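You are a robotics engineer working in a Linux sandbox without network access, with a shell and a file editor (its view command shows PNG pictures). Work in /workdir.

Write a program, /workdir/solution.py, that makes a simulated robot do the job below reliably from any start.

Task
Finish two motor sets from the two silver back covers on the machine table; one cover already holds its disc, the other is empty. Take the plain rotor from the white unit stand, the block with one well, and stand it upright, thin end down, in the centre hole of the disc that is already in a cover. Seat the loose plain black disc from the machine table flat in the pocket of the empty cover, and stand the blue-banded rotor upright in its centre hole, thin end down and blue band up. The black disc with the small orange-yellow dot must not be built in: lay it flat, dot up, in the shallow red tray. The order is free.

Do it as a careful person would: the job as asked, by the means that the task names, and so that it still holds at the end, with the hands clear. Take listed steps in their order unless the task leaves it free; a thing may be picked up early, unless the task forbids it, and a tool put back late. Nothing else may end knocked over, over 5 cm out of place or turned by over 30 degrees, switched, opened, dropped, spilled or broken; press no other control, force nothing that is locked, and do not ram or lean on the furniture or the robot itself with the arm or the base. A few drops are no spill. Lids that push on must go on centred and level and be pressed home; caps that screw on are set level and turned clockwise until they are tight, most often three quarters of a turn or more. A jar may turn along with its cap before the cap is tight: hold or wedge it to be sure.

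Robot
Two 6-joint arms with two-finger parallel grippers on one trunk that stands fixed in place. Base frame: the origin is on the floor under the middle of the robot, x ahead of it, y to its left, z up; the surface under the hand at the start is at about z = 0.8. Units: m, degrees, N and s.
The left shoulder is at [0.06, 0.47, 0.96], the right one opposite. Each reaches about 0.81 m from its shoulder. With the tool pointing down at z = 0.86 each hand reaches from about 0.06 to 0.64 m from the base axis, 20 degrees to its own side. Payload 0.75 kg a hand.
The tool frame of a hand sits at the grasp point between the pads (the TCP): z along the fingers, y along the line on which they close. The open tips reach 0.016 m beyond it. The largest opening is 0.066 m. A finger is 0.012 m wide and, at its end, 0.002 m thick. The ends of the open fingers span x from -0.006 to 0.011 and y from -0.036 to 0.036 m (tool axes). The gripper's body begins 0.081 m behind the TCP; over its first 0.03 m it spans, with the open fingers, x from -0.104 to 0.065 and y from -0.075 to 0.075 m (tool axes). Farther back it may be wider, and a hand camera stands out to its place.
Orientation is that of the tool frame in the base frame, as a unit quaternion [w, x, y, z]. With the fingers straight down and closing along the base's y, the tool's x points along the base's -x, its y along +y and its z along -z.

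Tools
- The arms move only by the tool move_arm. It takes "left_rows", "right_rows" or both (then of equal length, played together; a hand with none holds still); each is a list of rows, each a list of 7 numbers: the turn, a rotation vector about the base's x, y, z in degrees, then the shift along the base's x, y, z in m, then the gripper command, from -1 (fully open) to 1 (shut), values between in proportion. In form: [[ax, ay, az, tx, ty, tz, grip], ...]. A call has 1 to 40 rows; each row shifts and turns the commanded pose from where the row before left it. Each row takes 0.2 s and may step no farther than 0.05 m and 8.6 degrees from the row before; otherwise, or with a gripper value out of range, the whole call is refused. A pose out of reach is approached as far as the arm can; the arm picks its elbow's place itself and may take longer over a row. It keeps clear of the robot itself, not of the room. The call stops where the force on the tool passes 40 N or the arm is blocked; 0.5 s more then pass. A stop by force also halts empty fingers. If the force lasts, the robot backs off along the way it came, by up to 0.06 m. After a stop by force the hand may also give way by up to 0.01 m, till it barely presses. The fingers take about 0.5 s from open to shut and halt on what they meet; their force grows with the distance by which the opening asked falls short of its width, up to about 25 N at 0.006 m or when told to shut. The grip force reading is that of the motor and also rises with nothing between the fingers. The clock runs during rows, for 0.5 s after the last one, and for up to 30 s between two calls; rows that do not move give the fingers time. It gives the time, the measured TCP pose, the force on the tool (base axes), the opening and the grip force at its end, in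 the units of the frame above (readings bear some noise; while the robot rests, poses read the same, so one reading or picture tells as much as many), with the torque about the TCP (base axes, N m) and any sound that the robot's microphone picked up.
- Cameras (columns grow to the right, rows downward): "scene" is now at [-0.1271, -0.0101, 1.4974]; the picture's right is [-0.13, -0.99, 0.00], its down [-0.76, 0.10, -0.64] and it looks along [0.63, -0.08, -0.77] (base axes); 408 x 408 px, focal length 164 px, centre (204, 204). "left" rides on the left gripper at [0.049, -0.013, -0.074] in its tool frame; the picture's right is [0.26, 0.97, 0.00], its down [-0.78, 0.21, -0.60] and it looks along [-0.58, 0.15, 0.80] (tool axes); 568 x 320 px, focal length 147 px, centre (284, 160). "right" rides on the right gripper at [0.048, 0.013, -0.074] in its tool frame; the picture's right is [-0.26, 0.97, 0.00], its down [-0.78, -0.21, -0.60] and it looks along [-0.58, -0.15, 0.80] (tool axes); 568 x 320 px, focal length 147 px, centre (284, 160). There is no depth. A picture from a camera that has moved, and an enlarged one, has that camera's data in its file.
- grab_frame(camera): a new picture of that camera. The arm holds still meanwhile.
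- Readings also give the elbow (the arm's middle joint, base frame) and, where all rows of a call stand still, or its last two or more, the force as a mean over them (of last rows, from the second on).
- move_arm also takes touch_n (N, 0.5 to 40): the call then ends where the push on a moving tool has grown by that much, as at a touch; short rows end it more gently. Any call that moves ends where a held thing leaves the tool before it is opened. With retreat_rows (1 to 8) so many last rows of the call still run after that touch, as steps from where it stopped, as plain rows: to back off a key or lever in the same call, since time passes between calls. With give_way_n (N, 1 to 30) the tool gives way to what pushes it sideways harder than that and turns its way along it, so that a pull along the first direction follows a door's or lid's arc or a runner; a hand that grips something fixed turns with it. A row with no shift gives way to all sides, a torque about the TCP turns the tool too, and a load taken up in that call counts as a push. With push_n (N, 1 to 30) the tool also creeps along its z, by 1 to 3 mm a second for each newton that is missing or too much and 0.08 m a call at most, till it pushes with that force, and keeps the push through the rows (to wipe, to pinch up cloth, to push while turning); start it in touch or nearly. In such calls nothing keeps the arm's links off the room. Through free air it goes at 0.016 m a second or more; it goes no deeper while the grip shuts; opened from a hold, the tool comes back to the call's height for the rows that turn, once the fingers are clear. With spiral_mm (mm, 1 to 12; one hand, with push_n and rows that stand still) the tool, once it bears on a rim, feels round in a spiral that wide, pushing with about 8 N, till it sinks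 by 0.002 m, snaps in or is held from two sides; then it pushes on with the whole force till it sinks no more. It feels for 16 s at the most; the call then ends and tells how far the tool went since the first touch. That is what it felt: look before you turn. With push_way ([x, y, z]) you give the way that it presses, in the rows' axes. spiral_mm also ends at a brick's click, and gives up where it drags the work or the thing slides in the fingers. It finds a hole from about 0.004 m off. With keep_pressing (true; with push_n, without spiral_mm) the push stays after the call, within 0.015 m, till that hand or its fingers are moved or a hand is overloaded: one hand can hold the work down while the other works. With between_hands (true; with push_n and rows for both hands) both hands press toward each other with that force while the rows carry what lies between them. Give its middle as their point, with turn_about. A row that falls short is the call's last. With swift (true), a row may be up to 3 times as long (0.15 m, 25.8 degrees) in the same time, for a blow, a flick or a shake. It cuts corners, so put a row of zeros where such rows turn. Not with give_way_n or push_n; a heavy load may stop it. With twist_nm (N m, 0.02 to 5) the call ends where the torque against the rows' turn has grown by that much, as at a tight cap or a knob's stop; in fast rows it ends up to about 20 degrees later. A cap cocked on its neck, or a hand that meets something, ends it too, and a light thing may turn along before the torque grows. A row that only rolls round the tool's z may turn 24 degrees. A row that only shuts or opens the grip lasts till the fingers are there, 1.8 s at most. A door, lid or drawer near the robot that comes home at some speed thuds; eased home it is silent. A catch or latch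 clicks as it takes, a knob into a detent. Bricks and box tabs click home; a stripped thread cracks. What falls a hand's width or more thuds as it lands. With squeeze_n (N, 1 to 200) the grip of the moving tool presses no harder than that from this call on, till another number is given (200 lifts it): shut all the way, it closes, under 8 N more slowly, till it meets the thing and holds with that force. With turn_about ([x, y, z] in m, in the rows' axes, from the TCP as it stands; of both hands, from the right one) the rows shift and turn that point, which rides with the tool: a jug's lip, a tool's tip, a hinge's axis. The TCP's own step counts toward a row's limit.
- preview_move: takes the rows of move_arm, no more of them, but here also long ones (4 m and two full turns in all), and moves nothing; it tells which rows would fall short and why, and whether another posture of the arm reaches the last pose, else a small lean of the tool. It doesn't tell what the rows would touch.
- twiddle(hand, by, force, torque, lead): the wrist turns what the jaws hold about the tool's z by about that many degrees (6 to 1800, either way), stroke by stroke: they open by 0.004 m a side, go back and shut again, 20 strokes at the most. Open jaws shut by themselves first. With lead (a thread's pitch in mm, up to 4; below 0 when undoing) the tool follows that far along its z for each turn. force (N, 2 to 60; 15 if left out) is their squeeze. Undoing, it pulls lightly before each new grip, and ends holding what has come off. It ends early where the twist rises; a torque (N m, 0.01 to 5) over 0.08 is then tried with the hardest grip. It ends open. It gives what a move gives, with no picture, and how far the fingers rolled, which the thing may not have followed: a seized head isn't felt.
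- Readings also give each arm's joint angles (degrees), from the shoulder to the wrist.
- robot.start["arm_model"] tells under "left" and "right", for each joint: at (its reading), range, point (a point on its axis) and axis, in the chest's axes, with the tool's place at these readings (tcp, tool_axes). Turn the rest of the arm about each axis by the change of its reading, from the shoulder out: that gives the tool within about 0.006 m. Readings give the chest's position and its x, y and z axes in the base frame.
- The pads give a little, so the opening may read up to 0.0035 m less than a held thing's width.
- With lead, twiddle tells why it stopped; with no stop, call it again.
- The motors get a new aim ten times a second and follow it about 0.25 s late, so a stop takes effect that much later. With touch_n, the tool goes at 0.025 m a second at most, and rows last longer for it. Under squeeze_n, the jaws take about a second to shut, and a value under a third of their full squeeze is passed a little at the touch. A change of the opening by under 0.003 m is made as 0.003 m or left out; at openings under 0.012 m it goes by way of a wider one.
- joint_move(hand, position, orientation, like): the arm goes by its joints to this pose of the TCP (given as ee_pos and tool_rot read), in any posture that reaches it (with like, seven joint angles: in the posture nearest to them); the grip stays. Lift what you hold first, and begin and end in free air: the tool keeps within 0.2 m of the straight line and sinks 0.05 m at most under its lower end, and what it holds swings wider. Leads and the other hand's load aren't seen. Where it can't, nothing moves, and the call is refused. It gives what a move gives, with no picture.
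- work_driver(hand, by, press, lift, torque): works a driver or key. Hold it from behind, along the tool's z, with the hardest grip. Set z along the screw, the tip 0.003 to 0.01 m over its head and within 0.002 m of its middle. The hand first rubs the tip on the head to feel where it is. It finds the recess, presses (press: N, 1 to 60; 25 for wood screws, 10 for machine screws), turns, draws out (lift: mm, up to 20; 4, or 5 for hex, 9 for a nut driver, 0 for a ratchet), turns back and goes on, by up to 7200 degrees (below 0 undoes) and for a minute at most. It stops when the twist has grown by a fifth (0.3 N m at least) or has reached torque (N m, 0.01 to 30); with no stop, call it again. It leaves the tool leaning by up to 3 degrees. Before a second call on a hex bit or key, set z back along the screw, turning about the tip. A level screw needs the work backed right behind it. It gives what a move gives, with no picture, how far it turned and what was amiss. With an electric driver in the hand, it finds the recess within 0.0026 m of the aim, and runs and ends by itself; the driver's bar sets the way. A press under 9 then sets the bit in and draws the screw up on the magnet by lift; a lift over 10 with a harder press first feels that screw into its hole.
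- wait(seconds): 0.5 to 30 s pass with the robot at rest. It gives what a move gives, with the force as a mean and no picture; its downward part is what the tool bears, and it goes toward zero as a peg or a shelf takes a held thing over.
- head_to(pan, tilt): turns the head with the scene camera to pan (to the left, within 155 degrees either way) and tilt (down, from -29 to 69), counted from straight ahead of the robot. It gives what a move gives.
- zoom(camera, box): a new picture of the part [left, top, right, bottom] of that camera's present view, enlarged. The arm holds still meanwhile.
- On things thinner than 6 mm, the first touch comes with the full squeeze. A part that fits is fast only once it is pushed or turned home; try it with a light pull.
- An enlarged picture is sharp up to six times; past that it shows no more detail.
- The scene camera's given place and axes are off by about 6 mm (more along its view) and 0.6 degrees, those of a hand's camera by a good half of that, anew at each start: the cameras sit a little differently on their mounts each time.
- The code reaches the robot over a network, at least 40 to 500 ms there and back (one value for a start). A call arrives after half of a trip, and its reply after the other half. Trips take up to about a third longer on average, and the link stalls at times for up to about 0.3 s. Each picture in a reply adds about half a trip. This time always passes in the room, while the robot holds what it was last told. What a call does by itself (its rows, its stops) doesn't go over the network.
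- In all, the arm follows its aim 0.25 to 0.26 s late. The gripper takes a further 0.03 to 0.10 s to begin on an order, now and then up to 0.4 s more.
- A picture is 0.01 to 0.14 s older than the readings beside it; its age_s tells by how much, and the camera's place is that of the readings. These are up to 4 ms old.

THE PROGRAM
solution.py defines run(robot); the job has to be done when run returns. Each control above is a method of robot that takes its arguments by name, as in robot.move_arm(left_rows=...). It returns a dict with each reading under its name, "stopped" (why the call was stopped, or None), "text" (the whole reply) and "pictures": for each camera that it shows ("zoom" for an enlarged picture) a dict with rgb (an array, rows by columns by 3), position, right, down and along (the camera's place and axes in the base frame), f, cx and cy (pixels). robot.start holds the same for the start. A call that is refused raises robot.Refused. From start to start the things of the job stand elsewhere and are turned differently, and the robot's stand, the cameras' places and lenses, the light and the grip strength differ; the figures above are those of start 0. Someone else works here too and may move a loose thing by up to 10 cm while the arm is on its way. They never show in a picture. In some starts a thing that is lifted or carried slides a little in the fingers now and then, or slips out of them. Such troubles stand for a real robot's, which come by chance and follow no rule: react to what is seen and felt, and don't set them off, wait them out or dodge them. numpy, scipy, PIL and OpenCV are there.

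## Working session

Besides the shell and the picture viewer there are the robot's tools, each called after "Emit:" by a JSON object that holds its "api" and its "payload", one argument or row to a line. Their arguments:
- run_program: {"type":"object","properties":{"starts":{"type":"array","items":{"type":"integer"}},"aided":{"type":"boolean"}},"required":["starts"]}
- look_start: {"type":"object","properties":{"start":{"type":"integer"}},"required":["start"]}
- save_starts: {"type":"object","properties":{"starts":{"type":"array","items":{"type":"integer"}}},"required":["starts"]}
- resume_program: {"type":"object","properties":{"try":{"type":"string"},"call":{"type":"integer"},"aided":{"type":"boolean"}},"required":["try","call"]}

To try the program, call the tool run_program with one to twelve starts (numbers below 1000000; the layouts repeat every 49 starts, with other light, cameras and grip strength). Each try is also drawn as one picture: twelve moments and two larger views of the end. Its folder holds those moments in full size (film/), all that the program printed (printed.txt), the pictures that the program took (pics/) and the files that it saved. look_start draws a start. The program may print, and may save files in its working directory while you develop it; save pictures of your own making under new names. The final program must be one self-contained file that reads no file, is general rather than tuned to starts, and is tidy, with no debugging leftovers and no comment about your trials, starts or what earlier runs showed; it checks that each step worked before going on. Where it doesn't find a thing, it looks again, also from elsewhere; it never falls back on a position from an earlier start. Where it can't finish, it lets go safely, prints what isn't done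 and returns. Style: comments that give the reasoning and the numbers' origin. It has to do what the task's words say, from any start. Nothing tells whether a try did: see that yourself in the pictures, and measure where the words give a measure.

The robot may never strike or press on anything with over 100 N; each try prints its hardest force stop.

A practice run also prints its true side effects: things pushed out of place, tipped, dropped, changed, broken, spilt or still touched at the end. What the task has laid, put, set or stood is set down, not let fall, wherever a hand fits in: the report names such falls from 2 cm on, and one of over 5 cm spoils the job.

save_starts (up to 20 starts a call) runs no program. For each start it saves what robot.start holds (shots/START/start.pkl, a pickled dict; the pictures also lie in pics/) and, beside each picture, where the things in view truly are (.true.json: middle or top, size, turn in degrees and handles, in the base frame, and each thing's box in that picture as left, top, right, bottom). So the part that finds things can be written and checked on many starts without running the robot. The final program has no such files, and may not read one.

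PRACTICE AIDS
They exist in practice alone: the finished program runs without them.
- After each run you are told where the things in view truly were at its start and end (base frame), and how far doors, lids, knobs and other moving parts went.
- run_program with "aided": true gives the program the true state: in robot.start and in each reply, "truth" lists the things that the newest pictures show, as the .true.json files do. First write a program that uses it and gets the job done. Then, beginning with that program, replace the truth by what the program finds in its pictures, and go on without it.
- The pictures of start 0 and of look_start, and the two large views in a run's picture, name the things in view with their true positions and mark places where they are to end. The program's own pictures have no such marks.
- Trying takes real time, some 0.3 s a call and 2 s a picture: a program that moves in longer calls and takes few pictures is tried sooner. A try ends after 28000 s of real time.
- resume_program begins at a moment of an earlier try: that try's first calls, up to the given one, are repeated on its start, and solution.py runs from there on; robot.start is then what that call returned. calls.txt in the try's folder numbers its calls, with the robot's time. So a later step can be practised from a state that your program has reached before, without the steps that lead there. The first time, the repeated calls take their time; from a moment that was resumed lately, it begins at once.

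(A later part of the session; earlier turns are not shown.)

```bash
cd /workdir/dev && cat parts/10_geometry.py parts/20_pictures.py
```

```text
import collections
import functools
import itertools

import cv2
import numpy as np
from scipy.spatial.transform import Rotation

MM = 0.001
DEG = np.pi / 180
UP = np.array([0.0, 0.0, 1.0])
TABLE_Z = 0.8           # as the task gives it; the filter refines it


class Trouble(Exception):
    """A step did not come out as it should; the text says what was seen."""


# ---------------------------------------------------------------- geometry

def rot(vector):
    """Rotation matrix of a rotation vector."""
    return cv2.Rodrigues(np.asarray(vector, float))[0]


def rotvec(matrix):
    """Rotation vector of a rotation matrix (the direct form is exact for small turns)."""
    cos = (np.trace(matrix) - 1) / 2
    if cos < -0.9:
        return Rotation.from_matrix(matrix).as_rotvec()
    skew = (matrix - matrix.T)[[2, 0, 1], [1, 2, 0]] / 2
    sin = np.linalg.norm(skew)
    return skew * (np.arctan2(sin, cos) / sin if sin > 1e-9 else 1.0)


def unit(v):
    return np.asarray(v, float) / np.linalg.norm(v, axis=-1, keepdims=True)


def frame(place=(0, 0, 0), axes=None):
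    pose = np.eye(4)
    pose[:3, 3] = place
    if axes is not None:
        pose[:3, :3] = axes
    return pose


def inverse(pose):
    return frame(-pose[:3, :3].T @ pose[:3, 3], pose[:3, :3].T)


def apply(pose, points):
    return np.asarray(points) @ pose[:3, :3].T + pose[:3, 3]


def nudged(pose, twist):
    """The pose shifted by twist[:3] and turned about its own origin by twist[3:]."""
    return frame(pose[:3, 3] + twist[:3], rot(twist[3:]) @ pose[:3, :3])


def shifted(pose, shift):
    return frame(pose[:3, 3] + shift, pose[:3, :3])


def upright_at(pose):
    """A frame with the base's axes at the origin of a pose, in that pose's coordinates."""
    return frame(axes=pose[:3, :3].T)


def twist_between(start, end):
    return np.r_[end[:3, 3] - start[:3, 3], rotvec(end[:3, :3] @ start[:3, :3].T)]


def spreads(shift_mm, turn_degrees):
    """Spread of a twist: three shifts and three turns, each given once for all or singly."""
    return np.r_[np.ones(3) * shift_mm * MM, np.ones(3) * turn_degrees * DEG]


def attitude(heading, lean):
    """Tool axes with the fingers leaning from straight down toward a heading, the jaws level.

    With a positive lean the hand's camera is on the low side and looks under what is held.
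    """
    return rot(heading * UP) @ rot([0, -lean, 0]) @ np.diag([-1.0, 1.0, -1.0])


def bearing(v):
    return np.arctan2(v[1], v[0])


def angle_about(axis, start, end):
    """The turn about an axis that brings one direction nearest to another."""
    return np.arctan2(np.linalg.det([axis, start, end]), start @ end - (axis @ start) * (axis @ end))


def tilt_of(pose):
    return np.arccos(np.clip(pose[2, 2], -1, 1))


def circle(count):
    """Level unit vectors all round."""
    angles = np.arange(count) * 2 * np.pi / count
    return np.stack([np.cos(angles), np.sin(angles), 0 * angles], 1)


class Chain:
    """One arm's kinematics in the base frame, from the model that the robot reports."""

    JOINTS = [0, 1, 3, 4, 5, 6]     # the third of the seven readings is a fixed joint

    def __init__(self, start, side):
        model = start["arm_model"][side]
        chest = np.array(start["chest position"])
        self.at = np.radians(model["at"])[self.JOINTS]
        self.points = np.array(model["point"])[self.JOINTS] + chest
        self.axes = unit(np.array(model["axis"])[self.JOINTS])
        left, _, right = np.linalg.svd(np.array(model["tool_axes"]).T)
        self.tool = frame(np.array(model["tcp"]) + chest, left @ right)
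        self.shoulder = self.points[1]
        self.range = np.radians(model["range"])[self.JOINTS]
        # Plans keep off the joint stops, off the stretched elbow (straight at 11 degrees) and
        # off the straight wrist, where the robot's own solver would flip the forearm.
        self.roomy = self.range + np.array([4, -4]) * DEG
        self.roomy[2, 0] = 24 * DEG
        self.roomy[3] = -140 * DEG, 140 * DEG
        self.roomy[4, 0] = 16 * DEG

    def forward(self, joints):
        """Tool pose, and the place and direction of each joint's axis."""
        turn, shift = np.eye(3), np.zeros(3)
        points, axes = np.empty((6, 3)), np.empty((6, 3))
        for i in range(6):
            points[i], axes[i] = turn @ self.points[i] + shift, turn @ self.axes[i]
            turn = turn @ rot(self.axes[i] * (joints[i] - self.at[i]))
            shift = points[i] - turn @ self.points[i]
        return frame(shift, turn) @ self.tool, points, axes

    def pose(self, joints):
        return self.forward(joints)[0]

    def jacobian(self, joints):
        pose, points, axes = self.forward(joints)
        return pose, np.vstack([np.cross(axes, pose[:3, 3] - points).T, axes.T])

    def torques(self, joints, load):
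        """Gravity's torque on each joint (N m): of the arm itself, and of a load (kg) at the TCP.

        The masses of upper arm, forearm and hand are those usual for an arm of this build.
        """
        pose, points, axes = self.forward(joints)
        shoulder, elbow, wrist = points[[1, 2, 4]]
        places = np.array([0.26 * shoulder + 0.74 * elbow, 0.37 * elbow + 0.63 * wrist,
                           (wrist + pose[:3, 3]) / 2, pose[:3, 3]])
        per_kg = (np.cross(places[:, None] - points, -9.81 * UP) * axes).sum(2)
        per_kg[0, 2:] = per_kg[1, 3:] = 0
        return np.array([0.79, 0.74, 0.7]) @ per_kg[:3], load * per_kg[3]

    def solve(self, goal):
        """Joint angles for a tool pose, elbow up and wrist bent forward; None if out of reach.

        The wrist's three axes meet in a point, so each joint in turn has one thing to aim.
        """
        shoulder, elbow, wrist = self.points[[1, 2, 4]]
        target = apply(goal @ inverse(self.tool), wrist) - shoulder
        upper, fore = np.linalg.norm([elbow - shoulder, wrist - elbow], axis=1)
        cos_bend = (target @ target - upper ** 2 - fore ** 2) / (2 * upper * fore)
        if abs(cos_bend) > 1:
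            return None
        joints = self.at.copy()
        joints[2] += np.arccos(cos_bend) - angle_about(self.axes[2], elbow - shoulder, wrist - elbow)
        for i, column in ((0, None), (1, None), (3, 2), (4, 2), (5, 0)):
            pose, points, axes = self.forward(joints)
            now, wanted = (points[4] - shoulder, target) if i < 2 else (pose[:3, column], goal[:3, column])
            joints[i] += angle_about(axes[i], now, wanted)
        return (joints + np.pi) % (2 * np.pi) - np.pi


# ---------------------------------------------------------------- pictures

# What an edge of an outline looks like. The first three have a sign: the named quantity grows
# along the edge's normal. Polished steel mirrors its surroundings, so its edges have none.
BRIGHTER, BLUER, REDDER, ANY_EDGE = range(4)

# Colours at the level of View, where the table is at about 150; wide enough for a colour cast.
COLOURS = {
    "black": lambda r, g, b: r + g + b < 3 * 65,
    "bright": lambda r, g, b: r + g + b > 3 * 100,
    "red": lambda r, g, b: r > 1.35 * g + 5,
    "blue": lambda r, g, b: (b > 1.35 * r + 12) & (b > 1.08 * g),
    "yellow": lambda r, g, b: (r > 1.3 * b + 25) & (g > b + 15),
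}


def sample(image, pixels):
    """Bilinear samples at an (n, m, 2) array of pixels."""
    pixels = pixels.astype(np.float32)
    return cv2.remap(image, pixels[..., 0], pixels[..., 1], cv2.INTER_LINEAR)


class View:
    """A picture with its camera's data."""

    def __init__(self, picture):
        self.rgb, self.f = picture["rgb"], picture["f"]
        self.centre = np.array([picture["cx"], picture["cy"]]) - 0.5    # as an array index
        self.size = np.array(self.rgb.shape[1::-1])
        left, _, right = np.linalg.svd(np.stack([picture[k] for k in ("right", "down", "along")], 1))
        self.read_pose = frame(picture["position"], left @ right)
        # Scaled to a fixed level, so that thresholds hold in any light.
        self.level = 150 / max(np.percentile(self.rgb[::4, ::4].mean(2), 80), 60)
        self.hidden = np.zeros(self.rgb.shape[:2], np.uint8)    # where the fingers are
        self._gradients, self._fields = {}, {}

    def project(self, points):
        return self.centre + self.f * points[..., :2] / np.maximum(points[..., 2:], 1e-3)

    def pixel_rates(self, points, origin):
        """How the pixels of points move with a twist of their body about origin: (n, 2, 6)."""
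        rates = np.zeros((len(points), 2, 3))
        rates[:, 0, 0] = rates[:, 1, 1] = 1
        rates[:, :, 2] = -points[:, :2] / points[:, 2:]
        rates *= (self.f / points[:, 2])[:, None, None]
        return np.concatenate([rates, np.cross((points - origin)[:, None], rates)], 2)

    def shows(self, pixels, border=3):
        inside = ((pixels > border) & (pixels < self.size - 1 - border)).all(-1)
        u, v = np.clip(np.rint(pixels), 0, self.size - 1).astype(int).T
        return inside & (self.hidden[v, u] == 0)

    def share(self, colour, points):
        """What share of the points that show has this colour; nan if hardly any show."""
        pixels = self.project(points)
        u, v = np.rint(pixels[self.shows(pixels)]).astype(int).T
        return COLOURS[colour](*(self.rgb[v, u] * self.level).T).mean() if len(u) > 5 else np.nan

    def gradients(self, blur):
        """Gradients (along u, along v) of brightness, blueness and redness."""
        if blur not in self._gradients:
            rgb = (self.rgb * self.level).astype(np.float32)
            red, green, blue = cv2.split(cv2.GaussianBlur(rgb, (0, 0), blur))
            layers = cv2.merge([(red + green + blue) / 3, blue - red, red - green])
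            self._gradients[blur] = [cv2.Sobel(layers, cv2.CV_32F, *way, scale=blur / 8)
                                     for way in ((1, 0), (0, 1))]
        return self._gradients[blur]

    def field(self, look, blur):
        """Edge directions as two layers, of length near 1 on clear edges and near 0 on grain."""
        if (look, blur) not in self._fields:
            du, dv = self.gradients(blur)
            if look == ANY_EDGE:    # the doubled angle takes the sign away
                size = (du ** 2 + dv ** 2).sum(2) + 3.0 ** 2
                layers = (du ** 2 - dv ** 2).sum(2) / size, 2 * (du * dv).sum(2) / size
            else:
                du, dv = du[..., look], dv[..., look]
                size = np.sqrt(du ** 2 + dv ** 2 + 5.0 ** 2)
                layers = du / size, dv / size
            self._fields[look, blur] = layers
        return self._fields[look, blur]

    def score_shifts(self, pixels, normals, looks, reach, blur, stride):
        """How well an outline lies on edges (1: all of it) at each shift up to reach pixels."""
        steps = int(np.ceil(reach / stride))
        pad = steps * stride
        total = np.zeros((2 * steps + 1, 2 * steps + 1), np.float32)
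        doubled = np.stack([normals[:, 0] ** 2 - normals[:, 1] ** 2, 2 * normals.prod(1)], 1)
        weights = np.where((looks == ANY_EDGE)[:, None], doubled, normals).astype(np.float32)
        centres = np.rint(pixels).astype(int)
        first = np.maximum(0, -((centres - pad) // stride))     # clip the window to the picture
        last = np.minimum(2 * steps, (self.size - 1 - centres + pad) // stride) + 1
        low, high = centres - pad + first * stride, centres - pad + (last - 1) * stride + 1
        for look, weight, a, b, c, d in itertools.compress(zip(looks, weights, first, last, low, high),
                                                           (last > first).all(1)):
            for layer, factor in zip(self.field(look, blur), weight):
                total[a[1]:b[1], a[0]:b[0]] += factor * layer[c[1]:d[1]:stride, c[0]:d[0]:stride]
        offsets = np.arange(-pad, pad + 1, stride)
        return total / len(pixels), np.stack(np.meshgrid(offsets, offsets), -1)

    def find_edges(self, pixels, normals, looks, reach):
        """Distance along each normal to the best edge within reach, and whether there is one."""
        steps = np.arange(-reach, reach + 0.1, 0.5)
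        line = pixels[:, None] + normals[:, None] * steps[:, None]
        du, dv = (sample(layers, line) for layers in self.gradients(1.0))
        nu, nv = normals[:, 0, None, None], normals[:, 1, None, None]
        across, along = du * nu + dv * nv, du * nv - dv * nu
        rows, layer, signless = np.arange(len(pixels)), np.minimum(looks, 2), looks == ANY_EDGE
        across, along = (np.where(signless[:, None], np.linalg.norm(g, axis=2), g[rows, :, layer])
                         for g in (across, along))
        middle = across[:, 1:-1]
        peak = ((middle >= across[:, :-2]) & (middle >= across[:, 2:]) & (middle > 3.5)
                & (np.abs(along[:, 1:-1]) < 0.4 * middle + 1))
        # Reflections inside steel are often stronger than its outline, so strength counts
        # little there and nearness decides.
        merit = np.where(signless[:, None], np.minimum(middle, 10), np.minimum(middle, 30))
        best = (peak * merit / (1 + (steps[1:-1] / reach) ** 2)).argmax(1)
        a, b, c = (across[rows, best + k] for k in range(3))
        fraction = np.clip((a - c) / np.minimum(2 * (a - 2 * b + c), -1e-6), -0.5, 0.5)
        return steps[best + 1] + 0.5 * fraction, peak[rows, best]
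```

```bash
cd /workdir/dev && cat parts/30_shapes.py parts/40_belief.py
```

```text
# ---------------------------------------------------------------- shapes
# The parts' sizes were measured on enlarged pictures. An outline is a table with one row per
# edge point: place (3), tangent (3), direction in which the look grows (3), look (1).

def edge_rows(points, tangents, outward, look):
    rows = np.empty((len(points), 10))
    rows[:, :3], rows[:, 3:6], rows[:, 6:9], rows[:, 9] = points, tangents, outward, look
    return rows


def ring(radius, height, count, look, sign=1):
    outward = circle(count)
    tangents = outward[:, [1, 0, 2]] * [-1, 1, 0]
    return edge_rows(radius * outward + height * UP, tangents, sign * outward, look)


def segment(start, end, count, outward, look):
    points = start + (np.arange(count)[:, None] + 0.5) / count * (end - start)
    return edge_rows(points, unit(end - start), outward, look)


def prism_rim(corners, height, look):
    """Top rim of an upright prism, its corners given counterclockwise; a point every 7 mm."""
    corners = np.c_[corners, np.full(len(corners), height)]
    return np.vstack([segment(a, b, round(np.linalg.norm(b - a) / (7 * MM)), unit(np.cross(b - a, UP)), look)
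                      for a, b in zip(corners, np.roll(corners, -1, 0))])


def facing(rim, eye):
    """Which rows of an upright wall's rim lie on the side toward the eye."""
    return ((eye - rim[:, :3])[:, :2] * rim[:, 6:8]).sum(1) > 0


def wall_outline(rim, depth, eye):
    """Outline of an upright body from its top rim: the near side shows the foot instead."""
    rim = rim.copy()
    rim[facing(rim, eye), 2] -= depth
    return rim


def rectangle(half_x, half_y):
    return np.array([[half_x, half_y], [-half_x, half_y], [-half_x, -half_y], [half_x, -half_y]])


def patch(radii, height):
    """Points on level rings, where a colour is looked for."""
    return np.vstack([radius * MM * circle(60) + height * UP for radius in radii])


def behind(cylinders, points, eye):
    """Which points are hidden from the eye by coaxial cylinders (bottom, top, radius)."""
    ray = eye - points + 1e-9
    a, b = (ray[:, :2] ** 2).sum(1), (ray[:, :2] * points[:, :2]).sum(1)
    hidden = np.zeros(len(points), bool)
    for bottom, top, radius in cylinders:
        slack = 0.2 * MM        # so that a body does not hide its own outline
        square = b ** 2 - a * ((points[:, :2] ** 2).sum(1) - (radius - slack) ** 2)
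        root = np.sqrt(np.maximum(square, 0))
        ends = (np.array([[bottom + slack], [top - slack]]) - points[:, 2]) / ray[:, 2]
        enter = np.maximum(np.maximum((-b - root) / a, ends.min(0)), 0)
        hidden |= (square > 0) & (enter < np.minimum(np.minimum((root - b) / a, ends.max(0)), 1))
    return hidden


def gap_from(*beyond):
    """Distance from a body, given how far points lie beyond its bounds; negative inside."""
    beyond = np.column_stack(beyond)
    return np.linalg.norm(np.maximum(beyond, 0), axis=1) + np.minimum(beyond.max(1), 0)


class Shape:
    """cylinders hide what is behind them; colour is found at the points of spots; yaws is
    how many turns a search tries, spread over the angle after which the shape repeats; misfit
    is the share by which a fitted outline may be off in size."""

    cylinders, colour, spots, yaws, misfit = [], None, None, [0.0], 0.003

    @classmethod
    def bare(cls, rows, pose, screens=()):
        """The rows that a camera sees past the shape itself and past screens (pose, cylinders)."""
        eye = inverse(pose)[:3, 3]
        for into, cylinders in [(np.eye(4), cls.cylinders), *screens]:
            rows = rows[~behind(cylinders, apply(into, rows[:, :3]), apply(into, eye))]
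        return rows

    @classmethod
    def edges(cls, pose, screens=()):
        return cls.bare(cls.outline(inverse(pose)[:3, 3]), pose, screens)

    @classmethod
    def has_colour(cls, view, pose, screens=()):
        """False only if the colour should show and does not."""
        return not (cls.colour and view.share(cls.colour, apply(pose, cls.bare(cls.spots, pose, screens))) < 0.4)

    @classmethod
    def gap(cls, points):
        radii, z = np.hypot(points[:, 0], points[:, 1]), points[:, 2]
        return np.min([gap_from(radii - radius, np.maximum(bottom - z, z - top))
                       for bottom, top, radius in cls.cylinders], 0)

    @classmethod
    def surface(cls):
        """Points that stand for the shape when it is carried."""
        return np.vstack([radius * circle(12) + z * UP for *ends, radius in cls.cylinders for z in ends])


class Disc(Shape):
    """Black disc with a bright hub. Its origin is the middle of its top face."""

    RADIUS, THICKNESS, HUB, MASS = 29.5 * MM, 9 * MM, 9 * MM, 0.15
    cylinders = [(-THICKNESS, 0, RADIUS)]
    colour, spots = "black", patch(range(12, 28, 2), 0)
    rim, hub = ring(RADIUS, 0, 64, BRIGHTER), ring(HUB, 0, 40, BRIGHTER, -1)
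    resting = frame((0, 0, TABLE_Z + THICKNESS))

    @classmethod
    def outline(cls, eye):
        return np.vstack([wall_outline(cls.rim, cls.THICKNESS, eye), cls.hub])


class SeatedDisc(Disc):
    """In a pocket's shade the black rim does not show; the hub does."""

    @classmethod
    def outline(cls, eye):
        return cls.hub


class Cover(Shape):
    """Square cover with cut corners, a round boss and a pocket. Origin: the middle of its foot."""

    HALF, CORNER, PLATE, TOP = 40 * MM, 26.1 * MM, 20 * MM, 24 * MM
    FLOOR, POCKET, MOUTH = 13 * MM, 31.5 * MM, 32.7 * MM
    yaws, resting = np.arange(0, 90, 15) * DEG, frame((0, 0, TABLE_Z))
    rim = prism_rim([(HALF, CORNER), (CORNER, HALF), (-CORNER, HALF), (-HALF, CORNER), (-HALF, -CORNER),
                     (-CORNER, -HALF), (CORNER, -HALF), (HALF, -CORNER)], PLATE, ANY_EDGE)
    mouth = ring(MOUTH, TOP, 32, ANY_EDGE)
    seat = frame((0, 0, FLOOR + Disc.THICKNESS))

    @classmethod
    def outline(cls, eye):
        return np.vstack([wall_outline(cls.rim, cls.PLATE, eye), cls.mouth])

    @classmethod
    def gap(cls, points):
        across = np.abs(points[:, :2])
        corner = (across.sum(1) - cls.HALF - cls.CORNER) / np.sqrt(2)
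        return gap_from(np.maximum(across.max(1) - cls.HALF, corner), points[:, 2] - cls.TOP)


class EmptyCover(Cover):
    """The bearing on the pocket's floor is matt: hole, light ring, dark seal, light ring."""

    bearing = np.vstack([ring(radius * MM, Cover.FLOOR, 24, BRIGHTER, sign)
                         for radius, sign in ((6.8, 1), (9.2, -1), (11.9, 1))])

    @classmethod
    def outline(cls, eye):
        points = cls.bearing[:, :3]
        at_mouth = points + (eye - points) * (cls.TOP - cls.FLOOR) / (eye[2] - cls.FLOOR)
        return np.vstack([super().outline(eye), cls.bearing[np.hypot(*at_mouth[:, :2].T) < cls.POCKET]])


class Rotor(Shape):
    """Stepped steel shaft. Origin: the middle of its thick body; z points from the thin end."""

    FOOT, RADIUS, MASS = -67 * MM, 20 * MM, 0.65
    cylinders = (np.array([(0, 24, 6), (24, 30, 8.5), (30, 36, 12), (36, 98, 20), (98, 104, 11),
                           (104, 160, 9.5)]) * MM + [FOOT, FOOT, 0])
    yaws, resting = np.arange(0, 360, 7.5) * DEG, frame((0, 0, TABLE_Z + RADIUS), rot([0, np.pi / 2, 0]))
    misfit = 0.03       # as the light falls, the end plates show one edge or the other
    # The chamfered foot, two steps, the body's end plates and its seam, the chamfered top.
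    rims = np.vstack([ring(radius * MM, (height - 67) * MM, count, ANY_EDGE) for height, radius, count in (
        (0, 5, 16), (24, 8.5, 12), (30, 12, 12), (36, 20, 24), (38.2, 20, 20), (67, 20, 24), (95.8, 20, 20),
        (98, 20, 24), (160, 8.5, 12))])
    flank = np.vstack([segment(np.array([radius, 0, bottom + MM]), np.array([radius, 0, top - MM]), count, UP, 0)
                       for (bottom, top, radius), count in zip(cylinders, (12, 2, 2, 18, 1, 12))])

    @classmethod
    def outline(cls, eye):
        radii, heights = cls.flank[:, :1], cls.flank[:, 2:3]
        grazing = np.arccos(np.minimum(radii / np.hypot(eye[0], eye[1]), 1))
        rows = [cls.rims]
        for angles in (bearing(eye) - grazing, bearing(eye) + grazing):     # where the sight grazes it
            outward = np.c_[np.cos(angles), np.sin(angles), 0 * angles]
            rows.append(edge_rows(radii * outward + heights * UP, UP, outward, ANY_EDGE))
        return np.vstack(rows)


class BlueRotor(Rotor):
    BAND = Rotor.FOOT + 108 * MM, Rotor.FOOT + 118.5 * MM
    colour, spots = "blue", patch([9.6], np.mean(BAND) + MM)
    band = np.vstack([ring(9.6 * MM, height, 24, BLUER) for height in BAND])
    band[:, 6:9] = np.repeat([UP, -UP], 24, 0)

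    @classmethod
    def outline(cls, eye):
        return np.vstack([super().outline(eye), cls.band])


class Stand(Shape):
    """White block with the well in its middle. Origin: the middle of its foot."""

    HALF, TOP = 55 * MM, 68 * MM
    cylinders = [(0, TOP, HALF)]
    colour, spots = "bright", patch([35, 45], TOP)
    yaws, resting = np.arange(0, 90, 10) * DEG, frame((0, 0, TABLE_Z))
    rim = prism_rim(rectangle(HALF, HALF), TOP, ANY_EDGE)
    seat = frame((0, 0, TOP + 31 * MM))     # the rotor's body, 62 mm long, rests on the top

    @classmethod
    def outline(cls, eye):
        return np.vstack([wall_outline(cls.rim, cls.TOP, eye), cls.rim[facing(cls.rim, eye)]])

    @classmethod
    def gap(cls, points):
        return gap_from(np.abs(points[:, :2]) - cls.HALF, points[:, 2] - cls.TOP)


class Tray(Shape):
    """Shallow red tray. Origin: the middle of its foot."""

    HALF, TOP, FLOOR, WALL = np.array([78, 73]) * MM, 30 * MM, 3 * MM, 4 * MM
    colour, spots = "red", patch([20, 40, 60], 10 * MM)
    yaws, resting = np.arange(0, 180, 10) * DEG, frame((0, 0, TABLE_Z))
    rim = prism_rim(rectangle(*HALF), TOP, REDDER)
    rim = rim[(np.abs(rim[:, :2]) < HALF - 10 * MM).any(1)]     # the corners are round

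    @classmethod
    def outline(cls, eye):
        return wall_outline(cls.rim, cls.TOP, eye) * ([1] * 6 + [-1] * 3 + [1])

    @classmethod
    def gap(cls, points):
        beyond = gap_from(np.abs(points[:, :2]) - cls.HALF)
        return gap_from(np.maximum(beyond, -beyond - cls.WALL), points[:, 2] - cls.TOP)


class Gripper:
    """The hand in its tool frame; a finger's y counts outward from its pad."""

    TIP, TIP_X = 15.5 * MM, (-4 * MM, 6.4 * MM)
    POINT = frame((np.mean(TIP_X), 0, TIP))     # the end of the shut fingers
    # The three straight edges of a fingertip that the hand's camera sees, and their outsides.
    EDGES = np.array([[(6.44, 2.09, 15), (10.34, 10.77, -5), (1, 0, 0)],
                      [(5, 0, 15.42), (-2.5, 0, 15.5), (0, -0.5, 1)],
                      [(-3.96, 0.11, 14), (-11.4, 2.14, -6), (-1, -0.5, 0)]]) * MM
    TAPER = np.array([[(-4, 0, 15.5), (-4, 2, 15.5), (6.4, 2, 15.5), (6.4, 0, 15.5)],
                      [(-27, 4, -55), (-27, 30, -55), (20, 31, -55), (20, 4, -55)]]) * MM
    # With its bow and its slide, this is what a finger hides from the camera.
    HULL = np.vstack([*TAPER, np.array([(20, 41, -41), (22, 50, -66), (-27, 0, -80)]) * MM])
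    # Spheres of 12 mm that fill the body, the bracket behind it and the camera.
    BODY = np.array([(*point, 12) for point in itertools.chain(
        itertools.product((-23, 0, 23), range(-63, 64, 21), (-87, -105, -122)),
        itertools.product((-92, -70, -48), (-18, 0, 18), (-97, -122)),
        itertools.product((40, 54), (-15, 0, 15), (-78, -95)))]) * MM

    @staticmethod
    def on_both(points, opening):
        return [(points + [0, opening / 2, 0]) * [1, side, 1] for side in (1, -1)]

    @classmethod
    def outline(cls, opening):
        return np.vstack([segment(*(line + [0, opening / 2, 0]) * [1, side, 1], 10, outward * [1, side, 1], BRIGHTER)
                          for side in (1, -1) for line, outward in zip(cls.EDGES[:, :2], cls.EDGES[:, 2])])

    @classmethod
    def fingers(cls, opening):
        """Points along the fingers' edges."""
        shares = np.array([0, 0.06, 0.12, 0.2, 0.3, 0.4, 0.55, 0.7, 0.85, 1])[:, None, None]
        corners = cls.TAPER[0] + shares * (cls.TAPER[1] - cls.TAPER[0])
        points = np.concatenate([corners, (corners + np.roll(corners, 1, 1)) / 2]).reshape(-1, 3)
        return np.vstack(cls.on_both(points, opening))


# ---------------------------------------------------------------- what is known, and how well

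class Belief:
    """A Kalman filter over named blocks of small corrections."""

    def __init__(self):
        self.mean, self.cov, self.blocks = np.zeros(0), np.zeros((0, 0)), {}

    def reset(self, key, sigma):
        """Make a block zero, with this spread and no tie to the others."""
        if key not in self.blocks:
            self.blocks[key] = np.arange(len(sigma)) + len(self.mean)
            self.mean, self.cov = np.pad(self.mean, (0, len(sigma))), np.pad(self.cov, (0, len(sigma)))
        self.fade(key, 0, sigma)

    def fade(self, key, keep, sigma):
        """Keep this share of a block; the rest becomes unknown again, with spread sigma."""
        index = self.blocks[key]
        self.mean[index] *= keep
        self.cov[index] *= keep
        self.cov[:, index] *= keep
        self.loosen(key, np.sqrt(1 - keep ** 2) * np.asarray(sigma))

    def loosen(self, key, sigma):
        index = self.blocks[key]
        self.cov[index, index] += np.square(sigma)

    def __getitem__(self, key):
        return self.mean[self.blocks[key]]

    def linearise(self, pose_of, keys):
        """A pose that depends on these blocks, and the Jacobian of its twist."""
        pose, jacobian = pose_of(), np.zeros((6, len(self.mean)))
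        for i in np.concatenate([self.blocks[key] for key in keys]):
            self.mean[i] += 1e-5
            jacobian[:, i] = twist_between(pose, pose_of()) / 1e-5
            self.mean[i] -= 1e-5
        return pose, jacobian

    def update(self, pose_of, keys, fit):
        """Take in a fitted outline. Iterated, because the arms' errors reach several degrees."""
        before = self.mean.copy()
        for _ in range(3):
            pose, jacobian = self.linearise(pose_of, keys)
            rows = fit.rows @ jacobian
            news = fit.values - fit.rows @ twist_between(fit.pose, pose) + rows @ (self.mean - before)
            gain = np.linalg.solve(rows @ self.cov @ rows.T + np.eye(len(rows)), rows @ self.cov).T
            self.mean = before + gain @ news
        keep = np.eye(len(self.mean)) - gain @ rows
        self.cov = keep @ self.cov @ keep.T + gain @ gain.T


class Fit:
    """An outline laid on a picture's edges, starting from a pose in the camera's frame.

    outline_at(pose) gives the rows that show; prior and spread are the expected pose and the
    covariance of its twist. Afterwards rows @ twist = values is what the edges say, in units
    of their own uncertainty, and support is the share of the outline that lies on an edge.
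    """

    EDGE_NOISE = 0.8    # px; more than the grain gives, as neighbouring errors go together

    def __init__(self, view, outline_at, pose, prior, spread, misfit):
        self.support, self.count, self.pose = 0.0, 0, pose
        weight = np.linalg.inv(spread + 1e-12 * np.eye(6))
        for reach in (5, 3.5, 2.5, 2, 2):
            points, pixels, normals, looks = in_picture(view, outline_at(self.pose), self.pose)
            if len(points) < 12:
                return
            offset, found = view.find_edges(pixels, normals, looks, reach)
            rates = np.einsum("nk,nkj->nj", normals, view.pixel_rates(points, self.pose[:3, 3]))
            away, step = twist_between(prior, self.pose), np.zeros(6)
            for _ in range(4):      # Cauchy weights leave out edges that belong to other things
                trust = found / (1 + ((offset - rates @ step) / (0.3 * reach)) ** 2)
                weighted = rates.T * trust / self.EDGE_NOISE ** 2
                step = np.linalg.solve(weighted @ rates + weight, weighted @ offset - weight @ away)
            self.pose, offset = nudged(self.pose, step), offset - rates @ step
        on_edge = found & (np.abs(offset) < 1.0 + 0.15 * MM * view.f / self.pose[2, 3])
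        self.support, self.count = on_edge.mean(), int(on_edge.sum())
        away = twist_between(prior, self.pose)
        self.surprise = np.sqrt(away @ weight @ away)
        # Errors that all points share: the model's own (0.1 mm, 0.3 degrees), its misfit (which
        # reads as distance, or as a lean toward the eye), the picture's centre and the blur's
        # bias (0.25 px each).
        sight = self.pose[:3, 3]
        shared = np.c_[rates * spreads(0.1, 0.3), misfit * rates[:, :3] @ sight,
                       misfit * rates[:, 3:] @ np.cross(unit(sight), self.pose[:3, 2]),
                       0.25 * normals, np.full(len(normals), 0.25)]
        noise = np.diag(self.EDGE_NOISE ** 2 / np.maximum(trust, 1e-6)) + shared @ shared.T
        white = np.linalg.solve(np.linalg.cholesky(noise), np.c_[rates, offset])
        basis, self.rows = np.linalg.qr(white[:, :6])
        self.values = basis.T @ white[:, 6]


def in_picture(view, rows, pose, anywhere=False):
    """Camera points, pixels, pixel normals and looks of those rows that the picture shows."""
    points = apply(pose, rows[:, :3])
    pixels = view.project(points)
    along, outward = (view.project(points + 1e-4 * rows[:, k:k + 3] @ pose[:3, :3].T) - pixels
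                      for k in (3, 6))
    normals = unit(along[:, ::-1] * [1, -1] + 1e-12)
    normals *= np.where((normals * outward).sum(1) < 0, -1, 1)[:, None]
    shown = (view.shows(pixels) | anywhere) & (points[:, 2] > 0.02)
    return points[shown], pixels[shown], normals[shown], rows[shown, 9].astype(int)


def search(view, outline_at, pose, spread, tries=80):
    """Where the outline lies best, as (score, pose) with the best first.

    All shifts in the picture that the spread allows are scored; what the spread leaves open
    besides (distance, tilt) is drawn at random, as often as it changes the outline's shape.
    """
    points = in_picture(view, outline_at(pose), pose)[0]
    if len(points) < 12:
        return []
    rates = view.pixel_rates(points, pose[:3, 3])
    mean_rate = rates.mean(0)
    shift_cov = mean_rate @ spread @ mean_rate.T + np.eye(2)
    by_shift = spread @ mean_rate.T @ np.linalg.inv(shift_cov)
    rest = spread - by_shift @ mean_rate @ spread
    values, vectors = np.linalg.eigh(rest)
    root = vectors * np.sqrt(np.maximum(values, 0))
    change = np.sqrt(((rates @ root) ** 2).sum() / len(points))     # px
    blur = 2.0 if view.f / pose[2, 3] > 2000 else 1.2               # finer than 0.5 mm a pixel?
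    reach = min(3.5 * np.sqrt(np.linalg.eigvalsh(shift_cov)[1]) + 2, 160)
    draws = np.random.default_rng(0).normal(size=(int(np.clip(4 * change ** 2, 1, tries)), 6))
    draws[0] = 0
    found = []
    for draw in draws:
        guess = nudged(pose, root @ draw)
        _, pixels, normals, looks = in_picture(view, outline_at(guess), guess)
        if len(pixels) < 0.6 * len(points):
            continue
        scores, shifts = view.score_shifts(pixels, normals, looks, reach, blur, round(blur))
        scores -= 0.004 * ((shifts @ np.linalg.inv(shift_cov)) * shifts).sum(-1)    # prefer the near
        best = np.unravel_index(scores.argmax(), scores.shape)
        found.append((scores[best], nudged(guess, by_shift @ shifts[best])))
    return sorted(found, key=lambda entry: -entry[0])


def best_fit(view, outline_at, pose, spread, misfit=Shape.misfit):
    """The best supported fit among the search's best guesses, or None."""
    fits = [Fit(view, outline_at, guess, pose, spread, misfit)
            for _, guess in search(view, outline_at, pose, spread)[:6]]
    fits = [fit for fit in fits if fit.count >= 12]
    return max(fits, key=lambda fit: fit.support - 0.004 * fit.surprise ** 2, default=None)
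```

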